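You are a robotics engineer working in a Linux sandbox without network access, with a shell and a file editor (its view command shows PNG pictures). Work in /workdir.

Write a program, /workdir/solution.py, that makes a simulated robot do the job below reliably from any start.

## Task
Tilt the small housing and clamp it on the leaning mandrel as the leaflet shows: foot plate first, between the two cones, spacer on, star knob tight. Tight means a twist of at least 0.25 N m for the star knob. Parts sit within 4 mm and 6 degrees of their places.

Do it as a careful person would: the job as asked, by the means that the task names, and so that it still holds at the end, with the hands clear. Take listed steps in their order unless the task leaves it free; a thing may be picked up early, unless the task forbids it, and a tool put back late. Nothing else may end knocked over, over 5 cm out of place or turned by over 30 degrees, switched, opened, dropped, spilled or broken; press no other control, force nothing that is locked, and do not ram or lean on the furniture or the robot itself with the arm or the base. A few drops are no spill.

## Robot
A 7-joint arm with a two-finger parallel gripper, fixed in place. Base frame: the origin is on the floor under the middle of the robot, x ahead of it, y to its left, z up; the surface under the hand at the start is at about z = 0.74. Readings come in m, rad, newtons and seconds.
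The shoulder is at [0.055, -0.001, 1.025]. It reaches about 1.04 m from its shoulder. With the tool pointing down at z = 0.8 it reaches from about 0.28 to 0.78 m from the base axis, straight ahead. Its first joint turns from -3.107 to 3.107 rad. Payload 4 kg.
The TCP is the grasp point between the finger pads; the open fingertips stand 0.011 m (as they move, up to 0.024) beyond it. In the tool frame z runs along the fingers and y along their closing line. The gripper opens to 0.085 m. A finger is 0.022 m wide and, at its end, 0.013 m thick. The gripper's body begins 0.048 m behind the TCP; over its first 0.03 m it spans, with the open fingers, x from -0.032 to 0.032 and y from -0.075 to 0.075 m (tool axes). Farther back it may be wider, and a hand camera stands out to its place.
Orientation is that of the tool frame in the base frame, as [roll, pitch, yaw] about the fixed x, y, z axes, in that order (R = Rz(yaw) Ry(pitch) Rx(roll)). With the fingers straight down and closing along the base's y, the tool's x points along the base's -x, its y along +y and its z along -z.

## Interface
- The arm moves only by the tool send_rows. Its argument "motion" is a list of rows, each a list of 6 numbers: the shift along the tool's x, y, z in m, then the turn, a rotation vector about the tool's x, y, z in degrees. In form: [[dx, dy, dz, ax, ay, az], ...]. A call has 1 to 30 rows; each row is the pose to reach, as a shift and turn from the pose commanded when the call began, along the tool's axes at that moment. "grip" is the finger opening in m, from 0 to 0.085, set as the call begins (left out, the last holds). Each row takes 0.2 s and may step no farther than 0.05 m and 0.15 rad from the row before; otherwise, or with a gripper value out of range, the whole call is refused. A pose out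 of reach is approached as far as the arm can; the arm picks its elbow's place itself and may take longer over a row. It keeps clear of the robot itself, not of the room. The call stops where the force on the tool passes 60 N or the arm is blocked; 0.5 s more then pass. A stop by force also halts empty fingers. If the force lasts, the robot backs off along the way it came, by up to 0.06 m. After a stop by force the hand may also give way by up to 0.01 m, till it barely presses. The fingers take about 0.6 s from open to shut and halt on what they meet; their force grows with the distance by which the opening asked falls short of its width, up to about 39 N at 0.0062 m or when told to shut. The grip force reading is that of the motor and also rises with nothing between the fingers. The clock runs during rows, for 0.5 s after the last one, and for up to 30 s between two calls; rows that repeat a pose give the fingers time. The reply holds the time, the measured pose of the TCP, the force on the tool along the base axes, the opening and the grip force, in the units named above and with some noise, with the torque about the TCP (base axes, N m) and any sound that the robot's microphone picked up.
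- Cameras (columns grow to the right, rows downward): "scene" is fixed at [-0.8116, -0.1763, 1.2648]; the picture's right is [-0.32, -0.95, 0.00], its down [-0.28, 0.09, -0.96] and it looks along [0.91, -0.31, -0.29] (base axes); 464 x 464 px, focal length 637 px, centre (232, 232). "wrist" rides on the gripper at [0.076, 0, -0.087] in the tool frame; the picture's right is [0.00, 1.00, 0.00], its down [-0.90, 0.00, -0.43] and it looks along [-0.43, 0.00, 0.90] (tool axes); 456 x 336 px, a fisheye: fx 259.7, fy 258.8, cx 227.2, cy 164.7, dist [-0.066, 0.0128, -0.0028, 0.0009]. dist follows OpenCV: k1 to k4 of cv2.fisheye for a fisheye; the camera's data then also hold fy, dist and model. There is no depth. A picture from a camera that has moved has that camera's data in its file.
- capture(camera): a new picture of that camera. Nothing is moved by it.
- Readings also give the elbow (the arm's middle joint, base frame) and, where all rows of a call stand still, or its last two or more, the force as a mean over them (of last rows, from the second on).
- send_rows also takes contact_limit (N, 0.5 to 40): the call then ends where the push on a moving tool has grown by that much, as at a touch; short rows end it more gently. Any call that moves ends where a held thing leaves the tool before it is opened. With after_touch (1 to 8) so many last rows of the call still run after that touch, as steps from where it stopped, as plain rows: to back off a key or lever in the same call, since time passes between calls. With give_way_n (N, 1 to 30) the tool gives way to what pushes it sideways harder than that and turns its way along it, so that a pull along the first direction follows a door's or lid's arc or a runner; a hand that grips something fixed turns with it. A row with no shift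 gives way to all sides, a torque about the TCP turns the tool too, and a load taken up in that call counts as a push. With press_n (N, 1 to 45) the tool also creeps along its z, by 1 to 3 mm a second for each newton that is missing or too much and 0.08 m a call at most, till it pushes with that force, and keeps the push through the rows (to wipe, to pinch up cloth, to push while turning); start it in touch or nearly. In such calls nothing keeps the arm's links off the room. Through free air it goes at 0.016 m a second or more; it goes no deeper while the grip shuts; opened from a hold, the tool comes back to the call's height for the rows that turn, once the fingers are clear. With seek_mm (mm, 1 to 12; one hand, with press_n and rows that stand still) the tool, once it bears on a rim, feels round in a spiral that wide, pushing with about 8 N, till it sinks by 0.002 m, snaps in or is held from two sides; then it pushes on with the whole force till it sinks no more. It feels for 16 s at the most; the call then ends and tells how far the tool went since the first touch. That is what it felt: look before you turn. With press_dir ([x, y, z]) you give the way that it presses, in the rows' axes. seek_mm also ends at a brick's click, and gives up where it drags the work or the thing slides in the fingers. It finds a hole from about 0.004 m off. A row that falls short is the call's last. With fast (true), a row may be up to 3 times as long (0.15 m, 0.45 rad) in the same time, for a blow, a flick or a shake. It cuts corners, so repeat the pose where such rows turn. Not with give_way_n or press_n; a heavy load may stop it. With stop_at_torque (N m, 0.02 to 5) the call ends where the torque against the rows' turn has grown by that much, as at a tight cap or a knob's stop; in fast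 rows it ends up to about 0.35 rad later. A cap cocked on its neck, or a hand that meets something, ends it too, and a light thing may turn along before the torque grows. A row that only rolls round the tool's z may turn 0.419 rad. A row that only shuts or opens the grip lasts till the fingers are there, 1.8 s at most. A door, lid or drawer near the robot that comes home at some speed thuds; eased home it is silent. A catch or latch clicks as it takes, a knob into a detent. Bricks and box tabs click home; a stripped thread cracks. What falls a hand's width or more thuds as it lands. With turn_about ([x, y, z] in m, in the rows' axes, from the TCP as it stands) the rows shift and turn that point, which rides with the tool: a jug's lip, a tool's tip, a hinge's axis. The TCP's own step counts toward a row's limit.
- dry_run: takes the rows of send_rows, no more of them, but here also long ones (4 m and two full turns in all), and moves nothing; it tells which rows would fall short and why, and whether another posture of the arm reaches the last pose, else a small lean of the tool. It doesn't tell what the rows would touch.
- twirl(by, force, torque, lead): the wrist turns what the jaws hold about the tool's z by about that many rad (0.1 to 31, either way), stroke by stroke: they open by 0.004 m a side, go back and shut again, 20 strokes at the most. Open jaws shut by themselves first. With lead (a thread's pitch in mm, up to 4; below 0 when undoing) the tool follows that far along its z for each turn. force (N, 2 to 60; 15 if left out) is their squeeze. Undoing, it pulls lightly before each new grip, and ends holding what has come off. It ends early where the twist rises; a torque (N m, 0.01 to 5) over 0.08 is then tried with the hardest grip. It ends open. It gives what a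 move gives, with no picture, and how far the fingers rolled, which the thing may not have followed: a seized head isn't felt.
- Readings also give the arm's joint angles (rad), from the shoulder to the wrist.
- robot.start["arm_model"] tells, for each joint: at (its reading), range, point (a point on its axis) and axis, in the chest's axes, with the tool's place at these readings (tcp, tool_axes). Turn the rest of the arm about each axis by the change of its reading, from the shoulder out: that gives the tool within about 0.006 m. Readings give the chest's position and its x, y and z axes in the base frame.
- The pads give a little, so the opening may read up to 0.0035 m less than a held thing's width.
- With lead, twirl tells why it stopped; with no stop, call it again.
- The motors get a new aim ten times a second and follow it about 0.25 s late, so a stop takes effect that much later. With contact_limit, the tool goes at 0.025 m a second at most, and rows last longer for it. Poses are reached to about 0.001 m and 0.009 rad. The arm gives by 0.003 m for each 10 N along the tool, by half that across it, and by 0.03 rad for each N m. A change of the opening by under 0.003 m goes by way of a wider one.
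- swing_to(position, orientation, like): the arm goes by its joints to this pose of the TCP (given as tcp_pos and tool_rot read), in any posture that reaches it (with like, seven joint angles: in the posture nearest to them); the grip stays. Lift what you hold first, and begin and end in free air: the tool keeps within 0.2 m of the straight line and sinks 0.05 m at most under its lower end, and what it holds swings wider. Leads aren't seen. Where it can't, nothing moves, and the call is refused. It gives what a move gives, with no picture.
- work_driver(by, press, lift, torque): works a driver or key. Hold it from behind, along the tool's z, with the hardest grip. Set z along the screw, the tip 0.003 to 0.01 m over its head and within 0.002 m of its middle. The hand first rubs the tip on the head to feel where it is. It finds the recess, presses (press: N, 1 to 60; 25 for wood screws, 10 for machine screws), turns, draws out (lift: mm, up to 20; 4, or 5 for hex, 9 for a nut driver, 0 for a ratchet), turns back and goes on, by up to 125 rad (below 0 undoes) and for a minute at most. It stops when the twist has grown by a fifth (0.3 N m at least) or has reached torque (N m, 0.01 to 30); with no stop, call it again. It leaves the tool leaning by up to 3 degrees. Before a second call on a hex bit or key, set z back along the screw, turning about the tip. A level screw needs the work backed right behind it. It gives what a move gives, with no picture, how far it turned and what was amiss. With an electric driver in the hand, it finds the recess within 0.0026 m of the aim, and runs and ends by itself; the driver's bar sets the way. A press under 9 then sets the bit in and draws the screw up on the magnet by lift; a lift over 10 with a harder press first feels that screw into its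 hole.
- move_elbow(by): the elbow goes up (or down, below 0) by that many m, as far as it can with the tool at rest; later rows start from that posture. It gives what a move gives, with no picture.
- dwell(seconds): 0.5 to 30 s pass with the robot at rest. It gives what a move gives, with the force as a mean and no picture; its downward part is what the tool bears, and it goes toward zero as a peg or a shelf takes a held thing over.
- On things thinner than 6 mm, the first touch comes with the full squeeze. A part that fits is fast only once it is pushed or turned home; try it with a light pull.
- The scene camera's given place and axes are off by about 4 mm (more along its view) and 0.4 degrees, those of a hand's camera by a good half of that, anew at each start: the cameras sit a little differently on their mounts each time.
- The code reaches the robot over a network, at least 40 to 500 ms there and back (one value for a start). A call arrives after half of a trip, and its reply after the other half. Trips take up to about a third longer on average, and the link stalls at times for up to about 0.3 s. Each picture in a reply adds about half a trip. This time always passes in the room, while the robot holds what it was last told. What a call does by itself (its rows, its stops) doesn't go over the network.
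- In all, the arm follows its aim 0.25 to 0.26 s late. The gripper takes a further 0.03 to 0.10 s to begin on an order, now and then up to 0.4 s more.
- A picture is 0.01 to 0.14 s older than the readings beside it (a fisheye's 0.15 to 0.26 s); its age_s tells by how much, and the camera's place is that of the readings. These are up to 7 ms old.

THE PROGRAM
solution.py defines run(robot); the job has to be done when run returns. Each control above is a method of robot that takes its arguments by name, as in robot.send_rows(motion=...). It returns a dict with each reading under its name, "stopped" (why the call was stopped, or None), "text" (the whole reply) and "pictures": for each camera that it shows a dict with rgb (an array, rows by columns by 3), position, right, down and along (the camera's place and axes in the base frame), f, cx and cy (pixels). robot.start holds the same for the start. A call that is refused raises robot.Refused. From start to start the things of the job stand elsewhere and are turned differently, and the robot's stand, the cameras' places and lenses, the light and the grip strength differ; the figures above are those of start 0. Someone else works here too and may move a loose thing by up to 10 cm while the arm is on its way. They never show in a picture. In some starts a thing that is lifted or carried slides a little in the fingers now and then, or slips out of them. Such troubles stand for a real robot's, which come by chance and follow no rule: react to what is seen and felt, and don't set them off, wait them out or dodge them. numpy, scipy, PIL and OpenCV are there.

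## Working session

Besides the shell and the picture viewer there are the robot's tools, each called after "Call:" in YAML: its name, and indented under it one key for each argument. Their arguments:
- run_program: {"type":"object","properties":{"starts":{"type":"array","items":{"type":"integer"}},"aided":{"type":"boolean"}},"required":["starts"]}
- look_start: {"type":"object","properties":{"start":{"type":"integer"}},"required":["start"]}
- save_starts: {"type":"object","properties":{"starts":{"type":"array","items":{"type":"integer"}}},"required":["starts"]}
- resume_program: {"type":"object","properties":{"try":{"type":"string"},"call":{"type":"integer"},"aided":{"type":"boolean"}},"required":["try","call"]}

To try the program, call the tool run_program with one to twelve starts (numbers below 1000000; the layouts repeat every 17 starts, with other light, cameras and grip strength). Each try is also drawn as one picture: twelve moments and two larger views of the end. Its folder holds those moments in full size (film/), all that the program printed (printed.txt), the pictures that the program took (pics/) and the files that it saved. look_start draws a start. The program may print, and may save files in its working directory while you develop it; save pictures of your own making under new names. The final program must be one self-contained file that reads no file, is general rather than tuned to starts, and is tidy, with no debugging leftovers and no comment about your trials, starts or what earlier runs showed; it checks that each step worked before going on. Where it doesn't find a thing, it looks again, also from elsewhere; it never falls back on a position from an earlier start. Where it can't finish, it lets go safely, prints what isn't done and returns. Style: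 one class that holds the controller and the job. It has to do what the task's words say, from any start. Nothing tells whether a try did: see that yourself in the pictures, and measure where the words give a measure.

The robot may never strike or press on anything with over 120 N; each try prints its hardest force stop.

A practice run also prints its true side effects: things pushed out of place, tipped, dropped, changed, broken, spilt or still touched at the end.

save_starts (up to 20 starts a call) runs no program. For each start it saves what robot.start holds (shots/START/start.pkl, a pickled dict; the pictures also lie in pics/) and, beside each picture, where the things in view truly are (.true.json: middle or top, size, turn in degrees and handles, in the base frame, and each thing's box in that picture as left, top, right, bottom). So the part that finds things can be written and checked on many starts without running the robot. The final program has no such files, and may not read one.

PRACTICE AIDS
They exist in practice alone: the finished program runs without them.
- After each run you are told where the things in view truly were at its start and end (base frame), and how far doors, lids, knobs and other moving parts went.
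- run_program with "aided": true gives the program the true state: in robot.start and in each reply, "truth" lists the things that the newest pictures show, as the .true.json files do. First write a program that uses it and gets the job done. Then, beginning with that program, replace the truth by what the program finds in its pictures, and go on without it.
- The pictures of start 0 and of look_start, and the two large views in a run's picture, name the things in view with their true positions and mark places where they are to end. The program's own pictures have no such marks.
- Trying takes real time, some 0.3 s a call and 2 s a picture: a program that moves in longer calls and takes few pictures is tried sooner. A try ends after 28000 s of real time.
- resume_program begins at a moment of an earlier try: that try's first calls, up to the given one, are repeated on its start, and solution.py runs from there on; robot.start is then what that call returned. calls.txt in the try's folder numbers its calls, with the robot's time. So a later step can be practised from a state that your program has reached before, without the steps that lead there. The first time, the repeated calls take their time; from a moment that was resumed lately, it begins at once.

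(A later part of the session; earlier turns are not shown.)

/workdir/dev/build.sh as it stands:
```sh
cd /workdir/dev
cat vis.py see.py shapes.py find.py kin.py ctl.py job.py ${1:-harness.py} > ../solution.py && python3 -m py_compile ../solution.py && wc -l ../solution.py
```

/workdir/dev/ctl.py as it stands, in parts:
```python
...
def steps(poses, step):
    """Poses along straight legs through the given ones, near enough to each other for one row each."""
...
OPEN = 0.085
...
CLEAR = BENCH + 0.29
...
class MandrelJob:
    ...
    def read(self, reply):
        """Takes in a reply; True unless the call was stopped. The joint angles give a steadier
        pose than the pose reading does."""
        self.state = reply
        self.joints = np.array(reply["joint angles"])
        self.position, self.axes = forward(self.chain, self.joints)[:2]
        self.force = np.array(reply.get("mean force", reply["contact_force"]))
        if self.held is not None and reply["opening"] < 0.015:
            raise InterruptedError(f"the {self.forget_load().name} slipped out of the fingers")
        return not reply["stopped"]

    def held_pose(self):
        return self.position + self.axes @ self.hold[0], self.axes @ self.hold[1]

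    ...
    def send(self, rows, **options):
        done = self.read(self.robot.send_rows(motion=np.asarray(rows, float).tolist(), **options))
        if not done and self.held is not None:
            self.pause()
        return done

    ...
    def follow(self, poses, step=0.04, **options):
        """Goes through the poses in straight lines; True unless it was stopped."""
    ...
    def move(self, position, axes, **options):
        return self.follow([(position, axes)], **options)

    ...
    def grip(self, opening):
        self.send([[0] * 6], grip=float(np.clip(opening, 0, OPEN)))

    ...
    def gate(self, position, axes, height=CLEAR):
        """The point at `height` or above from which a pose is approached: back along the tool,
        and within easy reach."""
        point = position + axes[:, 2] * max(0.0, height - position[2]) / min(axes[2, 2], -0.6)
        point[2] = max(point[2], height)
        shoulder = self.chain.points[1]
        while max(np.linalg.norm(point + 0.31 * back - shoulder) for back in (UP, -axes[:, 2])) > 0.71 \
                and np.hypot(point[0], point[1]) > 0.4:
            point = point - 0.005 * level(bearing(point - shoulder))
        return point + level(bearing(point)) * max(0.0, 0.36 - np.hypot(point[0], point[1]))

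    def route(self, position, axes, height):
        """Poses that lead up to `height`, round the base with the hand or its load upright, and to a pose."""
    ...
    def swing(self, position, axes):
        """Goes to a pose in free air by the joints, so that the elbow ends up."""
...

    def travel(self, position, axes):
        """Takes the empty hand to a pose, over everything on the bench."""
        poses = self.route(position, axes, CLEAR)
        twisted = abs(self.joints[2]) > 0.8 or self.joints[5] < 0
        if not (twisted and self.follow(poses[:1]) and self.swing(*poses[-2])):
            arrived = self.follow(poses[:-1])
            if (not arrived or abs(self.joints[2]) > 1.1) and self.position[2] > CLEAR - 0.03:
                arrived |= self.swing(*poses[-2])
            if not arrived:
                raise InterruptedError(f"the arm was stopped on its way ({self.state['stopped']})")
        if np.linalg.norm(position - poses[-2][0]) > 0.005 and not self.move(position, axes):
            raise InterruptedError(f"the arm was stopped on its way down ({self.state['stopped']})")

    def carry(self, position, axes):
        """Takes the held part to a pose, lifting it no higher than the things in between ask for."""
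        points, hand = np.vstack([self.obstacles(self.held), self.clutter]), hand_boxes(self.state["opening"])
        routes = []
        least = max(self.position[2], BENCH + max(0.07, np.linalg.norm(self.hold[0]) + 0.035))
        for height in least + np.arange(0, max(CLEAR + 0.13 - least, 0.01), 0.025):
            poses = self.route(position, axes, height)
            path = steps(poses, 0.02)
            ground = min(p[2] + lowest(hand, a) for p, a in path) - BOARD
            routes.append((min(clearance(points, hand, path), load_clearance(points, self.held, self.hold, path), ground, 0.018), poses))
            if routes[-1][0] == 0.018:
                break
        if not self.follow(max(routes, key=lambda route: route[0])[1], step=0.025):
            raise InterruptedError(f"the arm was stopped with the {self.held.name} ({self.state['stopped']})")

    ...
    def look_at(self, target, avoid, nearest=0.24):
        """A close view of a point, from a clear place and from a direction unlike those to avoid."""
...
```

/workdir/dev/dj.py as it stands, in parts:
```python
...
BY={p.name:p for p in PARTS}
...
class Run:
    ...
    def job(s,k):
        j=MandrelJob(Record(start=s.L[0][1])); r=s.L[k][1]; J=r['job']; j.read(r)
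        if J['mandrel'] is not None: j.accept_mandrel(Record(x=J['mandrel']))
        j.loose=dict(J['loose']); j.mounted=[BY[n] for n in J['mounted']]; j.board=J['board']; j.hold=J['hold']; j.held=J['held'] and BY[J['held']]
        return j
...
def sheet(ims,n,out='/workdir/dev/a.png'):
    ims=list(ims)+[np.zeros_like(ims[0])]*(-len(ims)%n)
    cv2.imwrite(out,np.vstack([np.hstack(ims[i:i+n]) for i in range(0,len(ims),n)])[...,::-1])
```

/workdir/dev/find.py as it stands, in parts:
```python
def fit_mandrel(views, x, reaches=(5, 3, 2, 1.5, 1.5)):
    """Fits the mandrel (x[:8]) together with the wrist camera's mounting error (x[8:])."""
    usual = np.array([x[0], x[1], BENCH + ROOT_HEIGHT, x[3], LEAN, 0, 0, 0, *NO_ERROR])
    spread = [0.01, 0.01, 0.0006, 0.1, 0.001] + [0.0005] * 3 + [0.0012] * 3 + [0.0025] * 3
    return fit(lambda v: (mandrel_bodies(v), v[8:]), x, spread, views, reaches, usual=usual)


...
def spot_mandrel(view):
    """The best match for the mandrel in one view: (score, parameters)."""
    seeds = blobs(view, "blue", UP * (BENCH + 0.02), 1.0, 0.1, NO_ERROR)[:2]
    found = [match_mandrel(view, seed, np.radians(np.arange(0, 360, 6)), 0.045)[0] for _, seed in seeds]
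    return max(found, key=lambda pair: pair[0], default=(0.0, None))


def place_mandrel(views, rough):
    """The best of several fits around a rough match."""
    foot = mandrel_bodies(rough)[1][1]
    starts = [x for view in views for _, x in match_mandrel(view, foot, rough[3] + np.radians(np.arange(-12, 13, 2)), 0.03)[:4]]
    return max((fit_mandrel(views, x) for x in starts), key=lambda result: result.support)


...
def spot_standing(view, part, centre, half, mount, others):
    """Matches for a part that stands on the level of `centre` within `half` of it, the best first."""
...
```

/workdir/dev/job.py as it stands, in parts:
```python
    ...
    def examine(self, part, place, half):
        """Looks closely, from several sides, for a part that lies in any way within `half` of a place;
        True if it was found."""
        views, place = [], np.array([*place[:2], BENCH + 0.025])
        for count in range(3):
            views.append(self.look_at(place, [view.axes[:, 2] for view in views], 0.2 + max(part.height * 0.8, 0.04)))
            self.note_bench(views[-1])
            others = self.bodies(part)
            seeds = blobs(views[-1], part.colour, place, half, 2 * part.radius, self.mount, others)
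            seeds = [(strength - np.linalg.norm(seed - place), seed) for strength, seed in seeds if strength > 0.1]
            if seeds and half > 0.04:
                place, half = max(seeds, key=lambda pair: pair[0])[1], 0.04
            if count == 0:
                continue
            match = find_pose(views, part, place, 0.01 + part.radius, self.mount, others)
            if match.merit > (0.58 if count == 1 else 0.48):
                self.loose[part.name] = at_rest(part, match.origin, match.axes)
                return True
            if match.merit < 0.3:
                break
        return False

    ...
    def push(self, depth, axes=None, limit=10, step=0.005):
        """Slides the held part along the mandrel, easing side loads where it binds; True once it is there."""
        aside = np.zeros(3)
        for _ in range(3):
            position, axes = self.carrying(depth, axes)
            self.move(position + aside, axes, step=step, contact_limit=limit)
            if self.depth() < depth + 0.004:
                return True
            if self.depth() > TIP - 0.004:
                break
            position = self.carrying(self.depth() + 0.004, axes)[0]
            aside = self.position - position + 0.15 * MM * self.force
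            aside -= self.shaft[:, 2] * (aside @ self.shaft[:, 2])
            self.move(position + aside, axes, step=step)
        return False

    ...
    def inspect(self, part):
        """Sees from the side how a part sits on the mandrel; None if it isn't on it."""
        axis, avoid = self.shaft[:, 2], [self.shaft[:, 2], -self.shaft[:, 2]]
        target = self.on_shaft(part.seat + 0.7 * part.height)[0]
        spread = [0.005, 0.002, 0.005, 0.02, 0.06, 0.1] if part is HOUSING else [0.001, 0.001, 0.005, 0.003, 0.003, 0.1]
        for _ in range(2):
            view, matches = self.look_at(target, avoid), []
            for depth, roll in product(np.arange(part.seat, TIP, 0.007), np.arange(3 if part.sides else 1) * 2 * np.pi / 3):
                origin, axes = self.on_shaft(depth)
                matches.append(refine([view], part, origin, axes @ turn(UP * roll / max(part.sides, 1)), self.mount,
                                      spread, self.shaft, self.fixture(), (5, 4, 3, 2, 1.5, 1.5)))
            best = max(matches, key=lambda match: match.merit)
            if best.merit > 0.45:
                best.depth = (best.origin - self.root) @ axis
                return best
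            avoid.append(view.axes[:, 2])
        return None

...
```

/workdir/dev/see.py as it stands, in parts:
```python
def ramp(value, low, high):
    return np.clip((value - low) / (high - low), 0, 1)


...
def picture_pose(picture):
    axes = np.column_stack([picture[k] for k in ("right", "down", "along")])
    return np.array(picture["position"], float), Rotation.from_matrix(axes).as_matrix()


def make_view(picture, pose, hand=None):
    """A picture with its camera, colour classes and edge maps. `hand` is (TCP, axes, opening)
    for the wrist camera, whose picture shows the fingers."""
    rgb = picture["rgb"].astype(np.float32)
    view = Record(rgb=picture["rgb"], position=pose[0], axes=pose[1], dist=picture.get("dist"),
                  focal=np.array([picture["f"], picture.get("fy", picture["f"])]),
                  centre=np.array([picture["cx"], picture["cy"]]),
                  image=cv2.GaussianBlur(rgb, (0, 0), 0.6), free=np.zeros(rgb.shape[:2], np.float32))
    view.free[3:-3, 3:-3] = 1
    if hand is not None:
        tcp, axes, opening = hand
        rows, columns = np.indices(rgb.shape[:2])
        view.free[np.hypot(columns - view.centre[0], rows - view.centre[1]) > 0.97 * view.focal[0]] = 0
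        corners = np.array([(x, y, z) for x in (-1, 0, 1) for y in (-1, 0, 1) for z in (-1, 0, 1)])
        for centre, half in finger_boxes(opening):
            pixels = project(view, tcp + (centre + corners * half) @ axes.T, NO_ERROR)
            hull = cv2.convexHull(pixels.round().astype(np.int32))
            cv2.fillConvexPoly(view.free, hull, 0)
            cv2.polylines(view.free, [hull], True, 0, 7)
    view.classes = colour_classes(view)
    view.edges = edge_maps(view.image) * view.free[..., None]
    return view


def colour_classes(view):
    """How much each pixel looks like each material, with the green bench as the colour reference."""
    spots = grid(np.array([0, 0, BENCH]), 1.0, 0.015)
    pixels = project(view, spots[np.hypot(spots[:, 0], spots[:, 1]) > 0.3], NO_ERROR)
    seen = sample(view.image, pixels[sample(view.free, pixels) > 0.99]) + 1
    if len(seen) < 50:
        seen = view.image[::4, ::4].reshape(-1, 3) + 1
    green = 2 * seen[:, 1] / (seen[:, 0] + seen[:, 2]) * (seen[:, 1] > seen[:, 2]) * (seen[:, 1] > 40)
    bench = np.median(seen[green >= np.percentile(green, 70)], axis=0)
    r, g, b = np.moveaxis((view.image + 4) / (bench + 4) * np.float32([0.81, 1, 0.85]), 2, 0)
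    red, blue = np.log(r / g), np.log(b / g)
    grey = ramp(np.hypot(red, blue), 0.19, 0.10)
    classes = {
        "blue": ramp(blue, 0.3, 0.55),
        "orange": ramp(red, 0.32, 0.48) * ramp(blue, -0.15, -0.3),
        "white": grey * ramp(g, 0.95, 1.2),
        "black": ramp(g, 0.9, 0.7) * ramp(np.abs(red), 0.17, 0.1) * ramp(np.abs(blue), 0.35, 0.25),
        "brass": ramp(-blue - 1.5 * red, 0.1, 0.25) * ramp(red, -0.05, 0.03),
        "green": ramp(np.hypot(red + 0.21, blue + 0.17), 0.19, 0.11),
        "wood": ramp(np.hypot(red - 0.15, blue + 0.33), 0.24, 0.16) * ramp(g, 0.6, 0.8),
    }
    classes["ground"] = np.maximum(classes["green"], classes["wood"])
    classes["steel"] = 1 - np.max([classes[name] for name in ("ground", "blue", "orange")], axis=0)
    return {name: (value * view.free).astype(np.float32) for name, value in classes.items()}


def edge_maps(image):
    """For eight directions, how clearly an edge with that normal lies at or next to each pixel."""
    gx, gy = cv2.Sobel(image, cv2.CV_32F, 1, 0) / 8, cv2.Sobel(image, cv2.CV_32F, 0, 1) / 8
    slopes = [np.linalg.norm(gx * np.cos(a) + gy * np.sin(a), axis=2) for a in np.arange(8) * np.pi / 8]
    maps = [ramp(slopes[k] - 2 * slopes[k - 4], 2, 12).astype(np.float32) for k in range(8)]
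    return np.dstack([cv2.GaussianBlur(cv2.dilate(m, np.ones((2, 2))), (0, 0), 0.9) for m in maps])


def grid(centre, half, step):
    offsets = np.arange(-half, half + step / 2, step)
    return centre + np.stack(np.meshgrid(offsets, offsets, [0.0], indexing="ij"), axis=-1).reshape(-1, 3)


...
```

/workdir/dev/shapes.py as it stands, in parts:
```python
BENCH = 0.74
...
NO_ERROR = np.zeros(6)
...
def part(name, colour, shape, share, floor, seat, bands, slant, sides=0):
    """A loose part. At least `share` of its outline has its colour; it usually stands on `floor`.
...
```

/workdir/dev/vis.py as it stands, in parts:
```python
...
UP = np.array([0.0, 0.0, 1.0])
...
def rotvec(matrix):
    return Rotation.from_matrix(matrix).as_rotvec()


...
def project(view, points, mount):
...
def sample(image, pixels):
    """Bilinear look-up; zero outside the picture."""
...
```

```bash
cd /workdir/dev; python3 - <<'E'
s=open('ctl.py').read()
s=s.replace('''        """Takes in a reply; True unless the call was stopped. The joint angles give a steadier
        pose than the pose reading does."""''','''        """Takes in a reply; True unless the call was stopped or fell short. The joint angles give
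        a steadier pose than the pose reading does."""''')
s=s.replace('''        return not reply["stopped"]
''','''        return not reply["stopped"] and not any(key.startswith("out of reach") for key in reply)
''')
s=s.replace("point = position + axes[:, 2] * max(0.0, height - position[2]) / min(axes[2, 2], -0.6)","point = position - axes[:, 2] * np.clip((height - position[2]) / max(-axes[2, 2], 0.1), 0, 0.13)")
a=s.index("    def travel(self"); b=s.index("    def carry(self")
s=s[:a]+'''    def travel(self, position, axes):
        """Takes the empty hand to a pose, over everything on the bench."""
        poses = self.route(position, axes, CLEAR)
        if self.position[2] < CLEAR - 0.02 and not self.follow(poses[:1]) and not self.state["stopped"]:
            self.follow(poses[1:2])
        if self.position[2] < CLEAR - 0.04:
            raise InterruptedError("the arm was stopped on its way up")
        twisted = abs(self.joints[2]) > 0.8 or self.joints[5] < 0
        arrived = twisted and self.swing(*poses[-2])
        if not arrived:
            arrived = self.follow(self.route(position, axes, CLEAR)[:-1])
            if not arrived or abs(self.joints[2]) > 1.1:
                arrived |= self.swing(*poses[-2])
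        if not arrived or np.linalg.norm(position - poses[-2][0]) > 0.005 and not self.move(position, axes):
            raise InterruptedError("the arm was stopped on its way")

'''+s[b:]
s=s.replace('''the arm was stopped with the {self.held.name} ({self.state['stopped']})")''','''the arm was stopped with the {self.held.name}")''')
open('ctl.py','w').write(s)
s=open('job.py').read()
s=s.replace('''            seeds = [(strength - np.linalg.norm(seed - place), seed) for strength, seed in seeds if strength > 0.1]
            if seeds and half > 0.04:
''','''            seeds = [(strength - np.linalg.norm(seed - place), seed) for strength, seed in seeds if strength > 0.1]
            for match in spot_standing(views[-1], part, place * [1, 1, 0] + UP * BENCH, half, self.mount, others):
                seeds += [(2 * match.merit, match.origin + UP * 0.025)] if match.merit > 0.55 else []
            if seeds and half > 0.04:
''')
s=s.replace('''        for _ in range(2):
            view, matches = self.look_at(target, avoid), []''','''        for _ in range(3):
            view, matches = self.look_at(target, avoid), []''')
s=s.replace('''            best = max(matches, key=lambda match: match.merit)
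            if best.merit > 0.45:
                best.depth = (best.origin - self.root) @ axis
                return best
''','''                matches[-1].merit = matches[-1].support * ramp(matches[-1].share, 0, 0.6 * part.share)
            best = max(matches, key=lambda match: match.merit)
            if best.merit > 0.43:
                best.depth = (best.origin - self.root) @ axis
                return best
            if best.merit < 0.1:
                break
''')
open('job.py','w').write(s)
E
sh build.sh; cat x2_tail.py | head -50
```

```text
1505 ../solution.py

def run(robot):
    global print
    print=_Tee()
    np.set_printoptions(suppress=True,linewidth=200,precision=3)
    log=Logger(robot); j=MandrelJob(log); log.job=j; _watch(j,log)
    rng=np.random.default_rng(int(abs(robot.start['pictures']['scene']['position'][0])*1e6)+SEED)
    try:
        j.find_mandrel()
        for part in [PARTS[k] for k in rng.permutation(5)]:
            try:
                j.fetch(part)
                mode=rng.choice(['way','tip','toss'],p=[0.3,0.35,0.35])
                if mode=='toss':
                    c=j.root+j.shaft[:,2]*0.2; c=c+level(bearing(c))*0.06; c[2]=BENCH+0.1+part.height/2
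                    A=pointing_down(bearing(c)+rng.choice([-1.4,-0.9,0.9,1.4]),rng.uniform(0.8,1.3))
                    if j.posture(c,A) is None or clearance(j.obstacles(part),hand_boxes(0.085),[(c,A)])<0.02: mode='tip'
                    else:
                        j.carry(c,A); j.held=None
                        j.send([[0,0,0,0,6*k,0] for k in (1,2)],grip=OPEN)
                if mode!='toss':
                    got=[]; f=j.follow; j.follow=lambda poses,**k:(got.append(poses),True)[1]
                    j.carry(*j.carrying(TIP+0.035)); j.follow=f
                    path=steps([(j.position,j.axes),*got[0]],0.025)
                    k=int(rng.uniform(0.1,0.8)*len(path)) if mode=='way' else len(path)-1-rng.integers(0,5)
                    j.follow(path[1:k+1],step=0.03)
                    j.held=None
                    j.send([[*(p-j.position)@j.axes,*np.degrees(rotvec(j.axes.T@a))] for p,a in path[k+1:k+2]] or [[0]*6],grip=OPEN)
            except InterruptedError as e:
                mode='real'
            except RuntimeError as e:
                print('Stopped',e); continue
            at=j.position+j.axes@j.hold[0]; tilt=np.degrees(np.arccos((j.axes@j.hold[1])[2,2]))
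            j.grip(OPEN)
            j.look_around(bearing(at)); log.log[-1]=('wide '+part.name,log.log[-1][1])
            t=log.truth.get(_NAMES[part.name])
            if t is None or t['centre'][2]<0.7:
                print('left the bench?',part.name,mode,at,t); continue
            c=np.array(t['centre']); dirs=[]
            print('left the hand',part.name[:7],mode,'h%.0f t%.0f'%((at[2]-BENCH)*1e3,tilt),'-> d%.0f z%.0f tilt'%(np.linalg.norm((c-at)[:2])*1e3,(c[2]-BENCH)*1e3),t['tilt'],((c-j.root)@turn(UP*j.mandrel[3])*1e3).round()[:2])
            j.bumps=np.vstack([j.bumps,c+circle(30,part.height/2/MM,12)[0],c+circle(30,0,12)[0]])
            for n in range(3):
                j.travel(*j.viewpoint(c+rng.normal(0,0.008,3)*[1,1,0],dirs,0.28 if part is HOUSING else 0.24))
                dirs.append(j.look().axes[:,2]); log.log[-1]=('near '+part.name,log.log[-1][1])
            j.mounted=[]; j.search_skip=True
            j.loose[part.name]=(c-UP*part.height/2,np.eye(3))
    finally: log.save()
SEED=1
```

```bash
cd /workdir/dev; cat > x3_tail.py <<'E'

_run=run
_watch0=_watch
def _watch(j,log):
    """Test drops: lets a carried part go somewhere on its way."""
    _watch0(j,log)
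    rng=np.random.default_rng(int(abs(log.start['pictures']['scene']['position'][0])*1e6)+SEED)
    todo=dict(DROPS); carry=j.carry
    def dropping(position,axes):
        part=j.held
        if not todo.get(part.name) or position[2]<BENCH+0.17: return carry(position,axes)
        todo[part.name]-=1
        got=[]; f=j.follow; j.follow=lambda poses,**k:(got.append(poses),True)[1]
        carry(position,axes); j.follow=f
        path=steps([(j.position,j.axes),*got[0]],0.025)
        k=int(rng.uniform(*WHERE)*(len(path)-1))
        j.follow(path[1:k+1],step=0.03)
        j.send([[*(p-j.position)@j.axes,*np.degrees(rotvec(j.axes.T@a))] for p,a in path[k+1:k+3]] or [[0]*6],grip=min(OPEN,j.state['opening']+0.025))
        print(log.n,'test drop',part.name,'%d/%d'%(k,len(path)),'h %.0f'%((j.held_pose()[0][2]-BENCH)*1e3))
        j.grip(0)
    j.carry=dropping
SEED=1; WHERE=(0.05,0.8); DROPS={'housing':1,'orange cone':1}
E
cat harness.py x3_tail.py > t_tail.py; sh build.sh t_tail.py
```

```text
1527 ../solution.py
```

Call:
run_program:
  starts: [17,18,19,20,22,25,27,29]
  aided: true

```text
start 17: the program ran to its end; ended at 727 s after 279 calls; force stops 0; side effects: none; picture: runs/019_start17/film.png
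truly, at the start (base frame, m): orange cone middle [0.168, -0.47, 0.776], turned 175.0 degrees; small housing middle [0.298, -0.504, 0.795], turned -84.0 degrees; white cone middle [0.086, -0.463, 0.766], turned 175.0 degrees; brass spacer middle [0.024, -0.474, 0.757], turned -38.0 degrees; star knob middle [0.111, -0.715, 0.754], turned 48.0 degrees; peg board middle [0.083, -0.463, 0.757], turned 175.0 degrees
truly, at the end (base frame, m): small housing middle [0.356, -0.595, 0.886], turned -120.0 degrees; white cone middle [0.323, -0.576, 0.918], turned -177.0 degrees; brass spacer middle [0.307, -0.566, 0.934], turned -17.0 degrees; star knob middle [0.292, -0.558, 0.949], turned 60.0 degrees; peg board middle [0.082, -0.462, 0.757], turned 175.0 degrees
Trouble: the orange cone slipped out of the fingers.
Trouble: the housing slipped out of the fingers.
Done: the housing is clamped on the mandrel and the star knob is tight.
cpu 30

start 18: the program ran to its end; ended at 648 s after 261 calls; force stops 0; side effects: none; picture: runs/019_start18/film.png
truly, at the start (base frame, m): orange cone middle [0.519, 0.293, 0.776], turned -68.0 degrees; small housing middle [0.337, 0.383, 0.795], turned -149.0 degrees; white cone middle [0.55, 0.216, 0.766], turned -68.0 degrees; brass spacer middle [0.582, 0.135, 0.757], turned -68.0 degrees; star knob middle [0.638, 0.386, 0.754], turned -64.0 degrees
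truly, at the end (base frame, m): orange cone middle [0.373, 0.56, 0.862], turned 48.0 degrees; small housing middle [0.38, 0.531, 0.886], turned -165.0 degrees; white cone middle [0.39, 0.495, 0.918], turned 20.0 degrees; brass spacer middle [0.395, 0.476, 0.934], turned 6.0 degrees; star knob middle [0.4, 0.46, 0.949], turned -7.0 degrees; leaflet middle [0.657, 0.662, 0.873], turned -57.0 degrees
Trouble: the orange cone slipped out of the fingers.
Trouble: the housing slipped out of the fingers.
Done: the housing is clamped on the mandrel and the star knob is tight.
cpu 22

start 19: the program ran to its end; ended at 717 s after 302 calls; force stops 0; side effects: none; picture: runs/019_start19/film.png
truly, at the start (base frame, m): orange cone middle [0.301, 0.25, 0.776], turned -37.0 degrees; small housing middle [0.181, 0.615, 0.795], turned 125.0 degrees; white cone middle [0.367, 0.201, 0.766], turned -37.0 degrees; brass spacer middle [0.438, 0.149, 0.757], turned -37.0 degrees; star knob middle [0.551, 0.202, 0.754], turned -133.0 degrees
truly, at the end (base frame, m): orange cone middle [0.338, 0.454, 0.862], turned 152.0 degrees; small housing middle [0.345, 0.425, 0.886], turned 14.0 degrees; white cone middle [0.355, 0.389, 0.918], turned 30.0 degrees; brass spacer middle [0.36, 0.37, 0.935], turned 46.0 degrees; star knob middle [0.364, 0.354, 0.949], turned -96.0 degrees; peg board middle [0.369, 0.199, 0.757], turned -37.0 degrees
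Trouble: the orange cone slipped out of the fingers.
Trouble: the housing slipped out of the fingers.
Done: the housing is clamped on the mandrel and the star knob is tight.
cpu 52

start 20: the program ran to its end; ended at 779 s after 336 calls; force stops 0; side effects: pm housing was dropped, not set down; pm drive was dropped, not set down; picture: runs/019_start20/film.png
truly, at the start (base frame, m): orange cone middle [0.551, 0.233, 0.776], turned -60.0 degrees; small housing middle [0.371, 0.354, 0.795], turned -41.0 degrees; white cone middle [0.592, 0.162, 0.766], turned -60.0 degrees; brass spacer middle [0.637, 0.086, 0.757], turned -60.0 degrees; star knob middle [0.751, 0.23, 0.754], turned 107.0 degrees; peg board middle [0.594, 0.16, 0.757], turned -60.0 degrees
truly, at the end (base frame, m): orange cone middle [0.444, 0.418, 0.862], turned 60.0 degrees; small housing middle [0.451, 0.39, 0.886], turned 104.0 degrees; white cone middle [0.461, 0.353, 0.918], turned 24.0 degrees; brass spacer middle [0.466, 0.335, 0.935], turned 24.0 degrees; star knob middle [0.47, 0.319, 0.949], turned 172.0 degrees; peg board middle [0.594, 0.159, 0.757], turned -60.0 degrees
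Trouble: the orange cone slipped out of the fingers.
Trouble: the housing slipped out of the fingers.
Trouble: the housing slipped out of the fingers.
Trouble: the white cone slipped out of the fingers.
Done: the housing is clamped on the mandrel and the star knob is tight.
cpu 41

start 22: the program ran to its end; ended at 1309 s after 420 calls; force stops 0; side effects: none; picture: runs/019_start22/film.png
truly, at the start (base frame, m): orange cone middle [0.436, 0.29, 0.776], turned -38.0 degrees; small housing middle [0.277, 0.461, 0.795], turned 74.0 degrees; white cone middle [0.5, 0.239, 0.766], turned -38.0 degrees; brass spacer middle [0.569, 0.185, 0.757], turned -38.0 degrees; star knob middle [0.668, 0.221, 0.754], turned -44.0 degrees
truly, at the end (base frame, m): orange cone middle [0.444, 0.489, 0.862], turned -172.0 degrees; small housing middle [0.434, 0.411, 0.77], turned 20.0 degrees; white cone middle [0.5, 0.239, 0.766], turned -38.0 degrees; brass spacer middle [0.569, 0.185, 0.757], turned -38.0 degrees; star knob middle [0.668, 0.221, 0.754], turned -44.0 degrees
Trouble: the orange cone slipped out of the fingers.
Trouble: the housing slipped out of the fingers.
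Trouble: the housing slipped out of the fingers.
Stopped: the housing was not found. Not mounted: housing, white cone, spacer, star knob
cpu 277

start 25: the program ran to its end; ended at 752 s after 282 calls; force stops 0; side effects: none; picture: runs/019_start25/film.png
truly, at the start (base frame, m): orange cone middle [0.439, 0.299, 0.776], turned -60.0 degrees; small housing middle [0.169, 0.675, 0.795], turned 19.0 degrees; white cone middle [0.48, 0.228, 0.766], turned -60.0 degrees; brass spacer middle [0.527, 0.18, 0.757], turned 71.0 degrees; star knob middle [0.688, 0.316, 0.754], turned -76.0 degrees
truly, at the end (base frame, m): orange cone middle [0.373, 0.489, 0.862], turned -173.0 degrees; small housing middle [0.381, 0.461, 0.886], turned -74.0 degrees; white cone middle [0.39, 0.424, 0.918], turned 39.0 degrees; brass spacer middle [0.395, 0.405, 0.935], turned 80.0 degrees; star knob middle [0.4, 0.39, 0.949], turned -93.0 degrees; peg board middle [0.481, 0.224, 0.757], turned -59.0 degrees
Trouble: the orange cone slipped out of the fingers.
Trouble: the housing slipped out of the fingers.
Trouble: the housing slipped out of the fingers.
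Done: the housing is clamped on the mandrel and the star knob is tight.
cpu 32

start 27: the program ran to its end; ended at 107 s after 41 calls; force stops 0; side effects: none; picture: runs/019_start27/film.png
truly, at the start (base frame, m): orange cone middle [0.424, -0.168, 0.776], turned -82.0 degrees; small housing middle [0.529, 0.397, 0.795], turned -150.0 degrees; white cone middle [0.436, -0.249, 0.766], turned -82.0 degrees; brass spacer middle [0.46, -0.316, 0.757], turned 16.0 degrees; star knob middle [0.669, -0.226, 0.754], turned 6.0 degrees; peg board middle [0.436, -0.252, 0.757], turned -82.0 degrees
truly, at the end (base frame, m): orange cone middle [0.424, -0.168, 0.776], turned -82.0 degrees; small housing middle [0.529, 0.397, 0.795], turned -150.0 degrees; white cone middle [0.436, -0.249, 0.766], turned -82.0 degrees; brass spacer middle [0.46, -0.316, 0.757], turned 16.0 degrees; star knob middle [0.669, -0.226, 0.754], turned 6.0 degrees
Stopped: the mandrel was not found. Not mounted: orange cone, housing, white cone, spacer, star knob
cpu 3

start 29: the program ran to its end; ended at 1032 s after 404 calls; force stops 0; side effects: none; picture: runs/019_start29/film.png
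truly, at the start (base frame, m): orange cone middle [0.37, 0.33, 0.776], turned -56.0 degrees; small housing middle [0.284, 0.397, 0.795], turned -42.0 degrees; white cone middle [0.417, 0.262, 0.766], turned -56.0 degrees; brass spacer middle [0.466, 0.19, 0.757], turned -56.0 degrees; star knob middle [0.555, 0.309, 0.754], turned -23.0 degrees; peg board middle [0.418, 0.26, 0.757], turned -56.0 degrees
truly, at the end (base frame, m): orange cone middle [0.302, 0.489, 0.862], turned 124.0 degrees; small housing middle [0.31, 0.461, 0.886], turned 106.0 degrees; white cone middle [0.32, 0.424, 0.918], turned 18.0 degrees; brass spacer middle [0.325, 0.405, 0.935], turned -173.0 degrees; star knob middle [0.329, 0.389, 0.949], turned -145.0 degrees; peg board middle [0.418, 0.259, 0.757], turned -56.0 degrees; leaflet middle [0.594, 0.603, 0.873], turned -25.0 degrees
Trouble: the orange cone slipped out of the fingers.
Trouble: the housing slipped out of the fingers.
Trouble: the spacer slipped out of the fingers.
Trouble: the star knob slipped out of the fingers.
Trouble: the star knob slipped out of the fingers.
Trouble: the star knob slipped out of the fingers.
Done: the housing is clamped on the mandrel and the star knob is tight.
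cpu 41
```

```bash
cd /workdir/dev; grep -v push ../runs/019_start22/full.txt | cut -c1-170 | sed -n '12,60p'; cat > u4.py <<'E'
from dj import *
R=Run('019_start27'); ims=[]
p=R.L[0][1]['pictures']['scene']; v=make_view(p,picture_pose(p)); print('scene',spot_mandrel(v))
ims+=[cv2.resize(v.rgb,(456,336))]
for k in range(1,len(R.L)):
    v=R.view(k); s,x=spot_mandrel(v); print(k,R.L[k][0],s,None if x is None else (x[:3],np.degrees(x[3])))
    ims.append(v.rgb)
sheet(ims[:12],4)
E
python3 u4.py
```

```text
75 t165  hold [ 7.  -0.2 41.5] moved [-1.  -1.1  1.5] [-0.1  0.8  0.4] err [-1.2  0.1  1.9]
94 t203 SEAT orange cone 2.9 merit 0.69 skew 0 true [-1.2 -0.3  3.1] tilt 50
94 t203  plan housing [272.6 464.2 839.2] tilt 0 band 99 slant 0 lean -0 cost 0.00
100 t215  plan housing [275.8 461.7 839.3] tilt 0 band 99 slant 0 lean 0 cost -0.14
107 t228  take True 0.05 36.5 [ -0.2   0.  109.2]
    # 108 232.8 dropping/put_on row 16: the held thing left the tool; t F1 {'heard': 'thud'}
Trouble: the housing slipped out of the fingers.
125 t278  examine housing False False ([0.553, 0.33, 0.77], 95)
140 t325  examine housing False False ([0.553, 0.33, 0.77], 95)
156 t379  examine housing False False ([0.553, 0.33, 0.77], 95)
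177 t452  examine housing True tilt 27 err [159.9 168.3  52. ] ([0.553, 0.33, 0.77], 95)
177 t452  plan housing [729.1 510.1 861.2] tilt 27 band 99 slant 60 lean 33 cost 4.40
200 t536  examine housing False False ([0.553, 0.33, 0.77], 95)
214 t581  examine housing False False ([0.553, 0.33, 0.77], 95)
230 t633  examine housing False False ([0.553, 0.33, 0.77], 95)
247 t688  examine housing True tilt 95 err [ 0.7 -0.6 -1.6] ([0.553, 0.33, 0.77], 95)
247 t688  plan housing [551.  330.5 768.7] tilt 95 band 52 slant 72 lean -23 cost 3.96
254 t708  plan housing [550.9 330.7 769.3] tilt 95 band 52 slant 72 lean -23 cost 3.80
263 t724  take True 0.0499 36.4 [-50.    0.1  26.7]
263 t724  setdown [313.3 411.4 798.1] slant 72 lean 69
    # 264 732.2 carry/dropping/set_down row 30: the held thing left the tool; t F1 {'heard': 'thud'}
Trouble: the housing slipped out of the fingers.
281 t776  examine housing False False ([0.434, 0.411, 0.77], 95)
295 t818  examine housing False False ([0.434, 0.411, 0.77], 95)
311 t878  examine housing False False ([0.434, 0.411, 0.77], 95)
331 t964  examine housing False False ([0.434, 0.411, 0.77], 95)
348 t1030  examine housing False False ([0.434, 0.411, 0.77], 95)
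367 t1100  examine housing False False ([0.434, 0.411, 0.77], 95)
384 t1170  examine housing False False ([0.434, 0.411, 0.77], 95)
408 t1266  examine housing False False ([0.434, 0.411, 0.77], 95)
Stopped: the housing was not found. Not mounted: housing, white cone, spacer, star knob
cpu 277
scene (np.float32(0.812977), array([0.53 , 0.154, 0.844, 4.189, 0.698, 0.   , 0.   , 0.   , 0.   , 0.   , 0.   , 0.   , 0.   , 0.   ]))
1 look_around/find_mandrel 0.45167172 (array([0.524, 0.152, 0.844]), np.float64(239.99999999999997))
2 look_around/find_mandrel 0.31060234 (array([0.521, 0.148, 0.844]), np.float64(239.99999999999997))
3 look_around/find_mandrel 0.29032028 (array([0.523, 0.149, 0.844]), np.float64(239.99999999999997))
4 look_around/find_mandrel 0.3397038 (array([0.536, 0.216, 0.844]), np.float64(108.0))
5 look_around/find_mandrel 0.36340424 (array([0.525, 0.156, 0.844]), np.float64(239.99999999999997))
6 look_around/find_mandrel 0.0 None
7 look_around/find_mandrel 0.0 None
8 look_around/find_mandrel 0.0 None
9 look_around/find_mandrel 0.37307087 (array([0.117, 0.606, 0.844]), np.float64(162.0))
10 look_around/find_mandrel 0.37150142 (array([0.16 , 0.592, 0.844]), np.float64(222.0))
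```

View /workdir/dev/a.png

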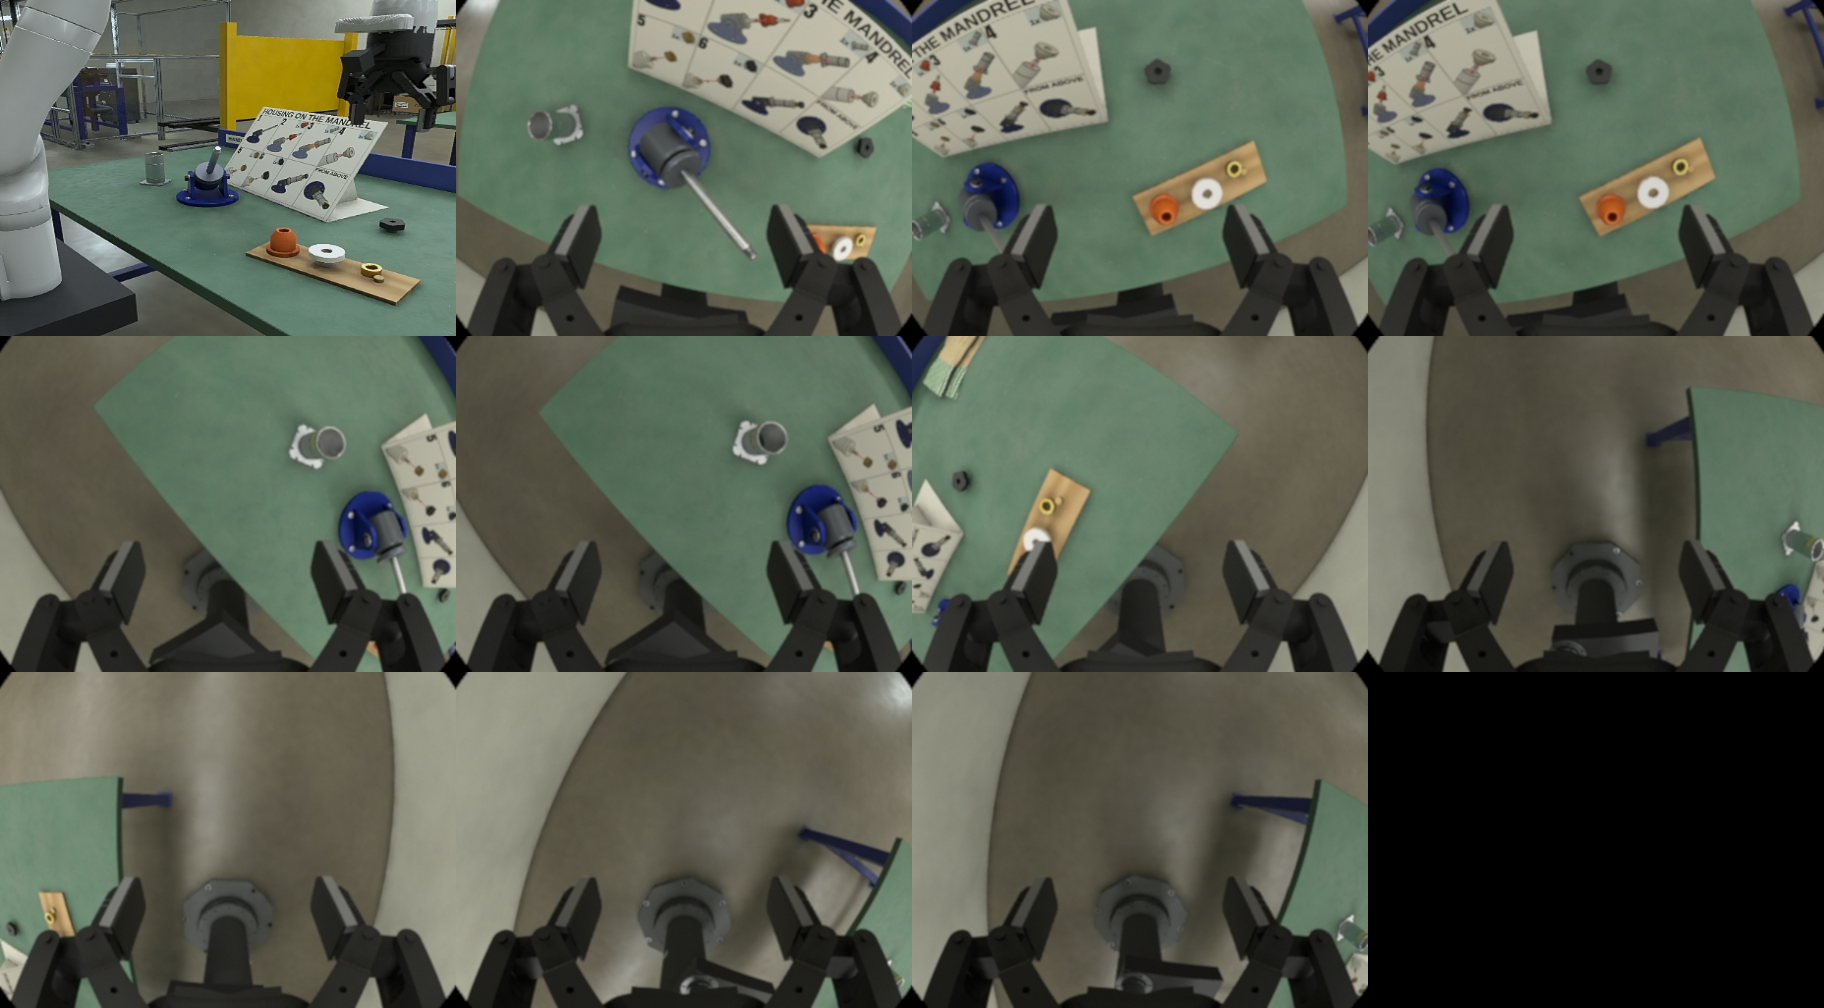

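```bash
cd /workdir/dev; cat > u5.py <<'E'
from dj import *
import glob
from multiprocessing import Pool
def stats(v):
    g=v.classes['green']>0.9; g=cv2.erode(g.astype(np.uint8),np.ones((5,5)))>0
    rgb=v.rgb.astype(np.float32); b=np.median(rgb[g],0); noise=(rgb-cv2.GaussianBlur(rgb,(0,0),2))[g].std()
    grey=rgb.mean(2)
    def grad(s):
        a=cv2.GaussianBlur(grey,(0,0),s); return np.hypot(cv2.Sobel(a,cv2.CV_32F,1,0),cv2.Sobel(a,cv2.CV_32F,0,1))/8
    a,c=grad(0.6),grad(2.0); m=(c>np.percentile(c,97))&(a>=cv2.dilate(a,np.ones((3,3)))*0.9)
    return b,noise,np.median(a[m]/c[m])
def one(d):
    R=Run(os.path.basename(d)); W=[R.view(1),R.view(2)]
    s,x=spot_mandrel(W[0]); r=place_mandrel(W,x); b,n,sh=stats(W[0])
    sup=''
    if R.L[3][0]=='find_mandrel': sup='%.2f'%fit_mandrel(W+[R.view(k) for k in (3,4,5)],R.job(6).mandrel).support
    return '%s bench %s noise %.1f sharp %.2f spot %.2f place %.2f all %s'%(R.name,b,n,sh,s,r.support,sup)
if __name__=='__main__':
  for l in Pool(2).map(one,sorted(glob.glob('/workdir/runs/01[789]_*'))): print(l)
E
time python3 u5.py
```

```text
017_start0 bench [163. 201. 176.] noise 1.7 sharp 2.18 spot 0.62 place 0.68 all 0.70
017_start1 bench [115. 140. 117.] noise 1.7 sharp 2.27 spot 0.54 place 0.70 all 0.67
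017_start3 bench [120. 152. 124.] noise 1.6 sharp 2.27 spot 0.55 place 0.63 all 0.64
017_start8 bench [102. 131. 117.] noise 1.1 sharp 1.81 spot 0.51 place 0.50 all 0.50
018_start10 bench [102. 125. 100.] noise 1.3 sharp 2.22 spot 0.51 place 0.58 all 0.65
018_start11 bench [119. 143. 118.] noise 1.3 sharp 2.08 spot 0.50 place 0.66 all 0.63
018_start12 bench [128. 160. 135.] noise 1.6 sharp 2.07 spot 0.57 place 0.60 all 0.63
018_start13 bench [109. 136. 117.] noise 1.5 sharp 1.96 spot 0.50 place 0.62 all 0.57
018_start14 bench [127. 152. 122.] noise 1.7 sharp 2.40 spot 0.57 place 0.70 all 0.68
018_start15 bench [115. 155. 139.] noise 1.7 sharp 2.26 spot 0.57 place 0.74 all 0.67
018_start16 bench [109. 134. 113.] noise 1.2 sharp 1.97 spot 0.55 place 0.58 all 0.60
018_start2 bench [126. 153. 122.] noise 1.7 sharp 2.10 spot 0.53 place 0.69 all 0.61
018_start4 bench [130. 150. 117.] noise 1.4 sharp 1.99 spot 0.55 place 0.62 all 0.58
018_start6 bench [113. 120.  94.] noise 1.2 sharp 1.86 spot 0.47 place 0.57 all 0.52
018_start7 bench [109. 132. 109.] noise 1.6 sharp 2.03 spot 0.51 place 0.60 all 0.61
018_start9 bench [113. 143. 119.] noise 1.2 sharp 1.86 spot 0.50 place 0.54 all 0.56
019_start17 bench [120. 158. 139.] noise 1.4 sharp 2.06 spot 0.58 place 0.69 all 0.64
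019_start18 bench [107. 133. 115.] noise 1.5 sharp 2.32 spot 0.53 place 0.72 all 0.67
019_start19 bench [119. 151. 126.] noise 1.7 sharp 2.32 spot 0.55 place 0.72 all 0.64
019_start20 bench [142. 166. 134.] noise 1.5 sharp 1.96 spot 0.48 place 0.60 all 0.59
019_start22 bench [102. 136. 118.] noise 1.1 sharp 1.74 spot 0.48 place 0.54 all 0.51
019_start25 bench [ 99. 123. 108.] noise 1.5 sharp 2.31 spot 0.56 place 0.64 all 0.59
019_start27 bench [ 95. 122.  99.] noise 0.9 sharp 1.76 spot 0.45 place 0.42 all 
019_start29 bench [111. 142. 123.] noise 1.7 sharp 2.25 spot 0.55 place 0.67 all 0.64
real	0m12.110s
user	0m22.959s
sys	0m0.794s
```

```bash
cd /workdir/dev; python3 - <<'E'
s=open('see.py').read()
a=s.index("    view.classes = colour_classes(view)"); b=s.index("    r, g, b = np.moveaxis(")
s=s[:a]+'''    bench = bench_colour(view)
    view.classes = colour_classes(view, bench)
    view.image = sharpen(view.image * float(np.clip(150 / bench[1], 0.8, 1.6)))
    view.edges = edge_maps(view.image) * view.free[..., None]
    return view


def sharpen(image):
    """Makes up for a soft lens, by how much steeper the strongest edges are than in a blurred copy."""
    def slopes(picture):
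        return np.hypot(*np.gradient(picture.mean(axis=2)))

    soft = cv2.GaussianBlur(image, (0, 0), 1.9)
    fine, coarse = slopes(image), slopes(soft)
    ridges = (coarse > np.percentile(coarse, 97)) & (fine >= 0.9 * cv2.dilate(fine, np.ones((3, 3))))
    steepness = np.median(fine[ridges] / coarse[ridges]) if ridges.any() else 2.4
    return image + (image - soft) * float(np.clip((2.4 - steepness) / max(steepness - 1, 0.1), 0, 1.2))


def bench_colour(view):
    spots = grid(np.array([0, 0, BENCH]), 1.0, 0.015)
    pixels = project(view, spots[np.hypot(spots[:, 0], spots[:, 1]) > 0.3], NO_ERROR)
    seen = sample(view.image, pixels[sample(view.free, pixels) > 0.99]) + 1
    if len(seen) < 50:
        seen = view.image[::4, ::4].reshape(-1, 3) + 1
    green = 2 * seen[:, 1] / (seen[:, 0] + seen[:, 2]) * (seen[:, 1] > seen[:, 2]) * (seen[:, 1] > 40)
    return np.median(seen[green >= np.percentile(green, 70)], axis=0)


def colour_classes(view, bench):
    """How much each pixel looks like each material, with the green bench as the colour reference."""
'''+s[b:]
open('see.py','w').write(s)
E
python3 u5.py | cut -c1-12,30-; python3 u3.py | tail -12
```

```text
017_start0 b76.] noise 1.7 sharp 2.18 spot 0.57 place 0.66 all 0.69
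017_start1 b17.] noise 1.7 sharp 2.27 spot 0.55 place 0.71 all 0.68
017_start3 b24.] noise 1.6 sharp 2.27 spot 0.56 place 0.64 all 0.63
017_start8 b17.] noise 1.1 sharp 1.81 spot 0.59 place 0.63 all 0.60
018_start10 100.] noise 1.3 sharp 2.22 spot 0.56 place 0.61 all 0.68
018_start11 118.] noise 1.3 sharp 2.08 spot 0.53 place 0.69 all 0.66
018_start12 135.] noise 1.6 sharp 2.07 spot 0.58 place 0.63 all 0.66
018_start13 117.] noise 1.5 sharp 1.96 spot 0.55 place 0.67 all 0.63
018_start14 122.] noise 1.7 sharp 2.40 spot 0.57 place 0.70 all 0.68
018_start15 139.] noise 1.7 sharp 2.26 spot 0.57 place 0.74 all 0.67
018_start16 113.] noise 1.2 sharp 1.97 spot 0.61 place 0.65 all 0.68
018_start2 b22.] noise 1.7 sharp 2.10 spot 0.56 place 0.72 all 0.63
018_start4 b17.] noise 1.4 sharp 1.99 spot 0.58 place 0.67 all 0.65
018_start6 b94.] noise 1.2 sharp 1.86 spot 0.55 place 0.71 all 0.60
018_start7 b09.] noise 1.6 sharp 2.03 spot 0.55 place 0.66 all 0.66
018_start9 b19.] noise 1.2 sharp 1.86 spot 0.55 place 0.62 all 0.63
019_start17 139.] noise 1.4 sharp 2.06 spot 0.59 place 0.71 all 0.66
019_start18 115.] noise 1.5 sharp 2.32 spot 0.56 place 0.74 all 0.69
019_start19 126.] noise 1.7 sharp 2.32 spot 0.55 place 0.73 all 0.66
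019_start20 134.] noise 1.5 sharp 1.96 spot 0.50 place 0.63 all 0.63
019_start22 118.] noise 1.1 sharp 1.74 spot 0.56 place 0.64 all 0.59
019_start25 108.] noise 1.5 sharp 2.31 spot 0.61 place 0.68 all 0.63
019_start27  99.] noise 0.9 sharp 1.76 spot 0.61 place 0.64 all 
019_start29 123.] noise 1.7 sharp 2.25 spot 0.57 place 0.69 all 0.66
0.7
   orange cone present min [0.757 0.77  0.774] absent max [0. 0. 0.]
   housing present min [0.709 0.714 0.731] absent max [0.256 0.282 0.316]
   white cone present min [0.588 0.652 0.693] absent max [0.209 0.214 0.26 ]
   spacer present min [0.764 0.807 0.843] absent max [0.026 0.073 0.082]
   star knob present min [0.449 0.707 0.806] absent max [0.118 0.122 0.195]
0.5
   orange cone present min [0.757 0.77  0.774] absent max [0. 0. 0.]
   housing present min [0.709 0.714 0.731] absent max [0.256 0.282 0.316]
   white cone present min [0.588 0.693 0.724] absent max [0.292 0.294 0.364]
   spacer present min [0.764 0.807 0.843] absent max [0.036 0.102 0.115]
   star knob present min [0.629 0.707 0.806] absent max [0.165 0.17  0.273]
```

```bash
cd /workdir/dev; cat > u6.py <<'E'
from dj import *
R=Run(sys.argv[1]); ks=[int(a) for a in sys.argv[3:]]; ims=[]; part=BY[sys.argv[2]]
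if not ks:
    for k,(w,r) in enumerate(R.L): print(k,w[:25],r.get('job') and r['job']['n'],end=' | ')
for k in ks:
    v=R.view(k); im=v.rgb.copy(); cv2.putText(im,'%d %s'%(k,R.L[k][0][:14]),(5,15),0,0.5,(255,255,0),1)
    ims+=[im,np.dstack([(v.classes[part.colour]*255).astype(np.uint8)]*3)]
if ims: sheet(ims,4)
E
python3 u6.py 019_start22 housing
```

```text
0 start None | 1 look_around/find_mandrel 3 | 2 look_around/find_mandrel 6 | 3 find_mandrel 10 | 4 find_mandrel 13 | 5 find_mandrel 16 | 6 look_around/locate 20 | 7 look_around/locate 23 | 8 look_around/locate 26 | 9 look_around/locate 29 | 10 fetch/put_on 34 | 11 take/fetch/put_on 38 | 12 look_at/examine/locate/fe 52 | 13 look_at/examine/locate/fe 57 | 14 fetch/put_on 63 | 15 take/fetch/put_on 67 | 16 measure_hold/line_up/slid 75 | 17 look_at/inspect/put_on 94 | 18 fetch/put_on 100 | 19 take/fetch/put_on 104 | 20 look_at/examine/locate/fe 114 | 21 look_at/examine/locate/fe 119 | 22 look_at/examine/locate/fe 125 | 23 look_around/locate/fetch/ 130 | 24 look_at/examine/locate/fe 134 | 25 look_at/examine/locate/fe 140 | 26 look_at/examine/locate/fe 145 | 27 look_at/examine/locate/fe 151 | 28 look_at/examine/locate/fe 156 | 29 look_around/locate/fetch/ 161 | 30 look_at/examine/locate/fe 166 | 31 look_at/examine/locate/fe 172 | 32 look_at/examine/locate/fe 177 | 33 fetch/put_on 183 | 34 look_at/examine/locate/fe 189 | 35 look_at/examine/locate/fe 195 | 36 look_at/examine/locate/fe 200 | 37 look_around/locate/fetch/ 204 | 38 look_at/examine/locate/fe 208 | 39 look_at/examine/locate/fe 214 | 40 look_at/examine/locate/fe 219 | 41 look_at/examine/locate/fe 225 | 42 look_at/examine/locate/fe 230 | 43 look_around/locate/fetch/ 234 | 44 look_around/locate/fetch/ 237 | 45 look_at/examine/locate/fe 241 | 46 look_at/examine/locate/fe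 247 | 47 fetch/put_on 254 | 48 take/fetch/put_on 258 | 49 look_at/examine/locate/fe 270 | 50 look_at/examine/locate/fe 275 | 51 look_at/examine/locate/fe 281 | 52 look_around/locate/fetch/ 285 | 53 look_at/examine/locate/fe 289 | 54 look_at/examine/locate/fe 295 | 55 look_at/examine/locate/fe 300 | 56 look_at/examine/locate/fe 306 | 57 look_at/examine/locate/fe 311 | 58 look_around/locate/fetch/ 315 | 59 look_at/examine/locate/fe 319 | 60 look_at/examine/locate/fe 325 | 61 look_at/examine/locate/fe 331 | 62 look_around/locate/fetch/ 335 | 63 look_around/locate/fetch/ 338 | 64 look_around/locate/fetch/ 342 | 65 look_around/look_at/exami 345 | 66 look_around/look_at/exami 348 | 67 look_around/locate/fetch/ 351 | 68 look_at/examine/locate/fe 355 | 69 look_at/examine/locate/fe 361 | 70 look_at/examine/locate/fe 367 | 71 look_at/examine/locate/fe 373 | 72 look_at/examine/locate/fe 379 | 73 look_at/examine/locate/fe 384 | 74 look_around/locate/fetch/ 389 | 75 look_around/locate/fetch/ 392 | 76 look_at/examine/locate/fe 396 | 77 look_at/examine/locate/fe 402 | 78 look_at/examine/locate/fe 408 | 79 look_around/locate/fetch/ 413 | 80 look_around/locate/fetch/ 416 | 
```

```bash
cd /workdir/dev; python3 u6.py 019_start22 housing 20 21 23 29 31 37 49 50 52 58
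```

```text
(no output)
```

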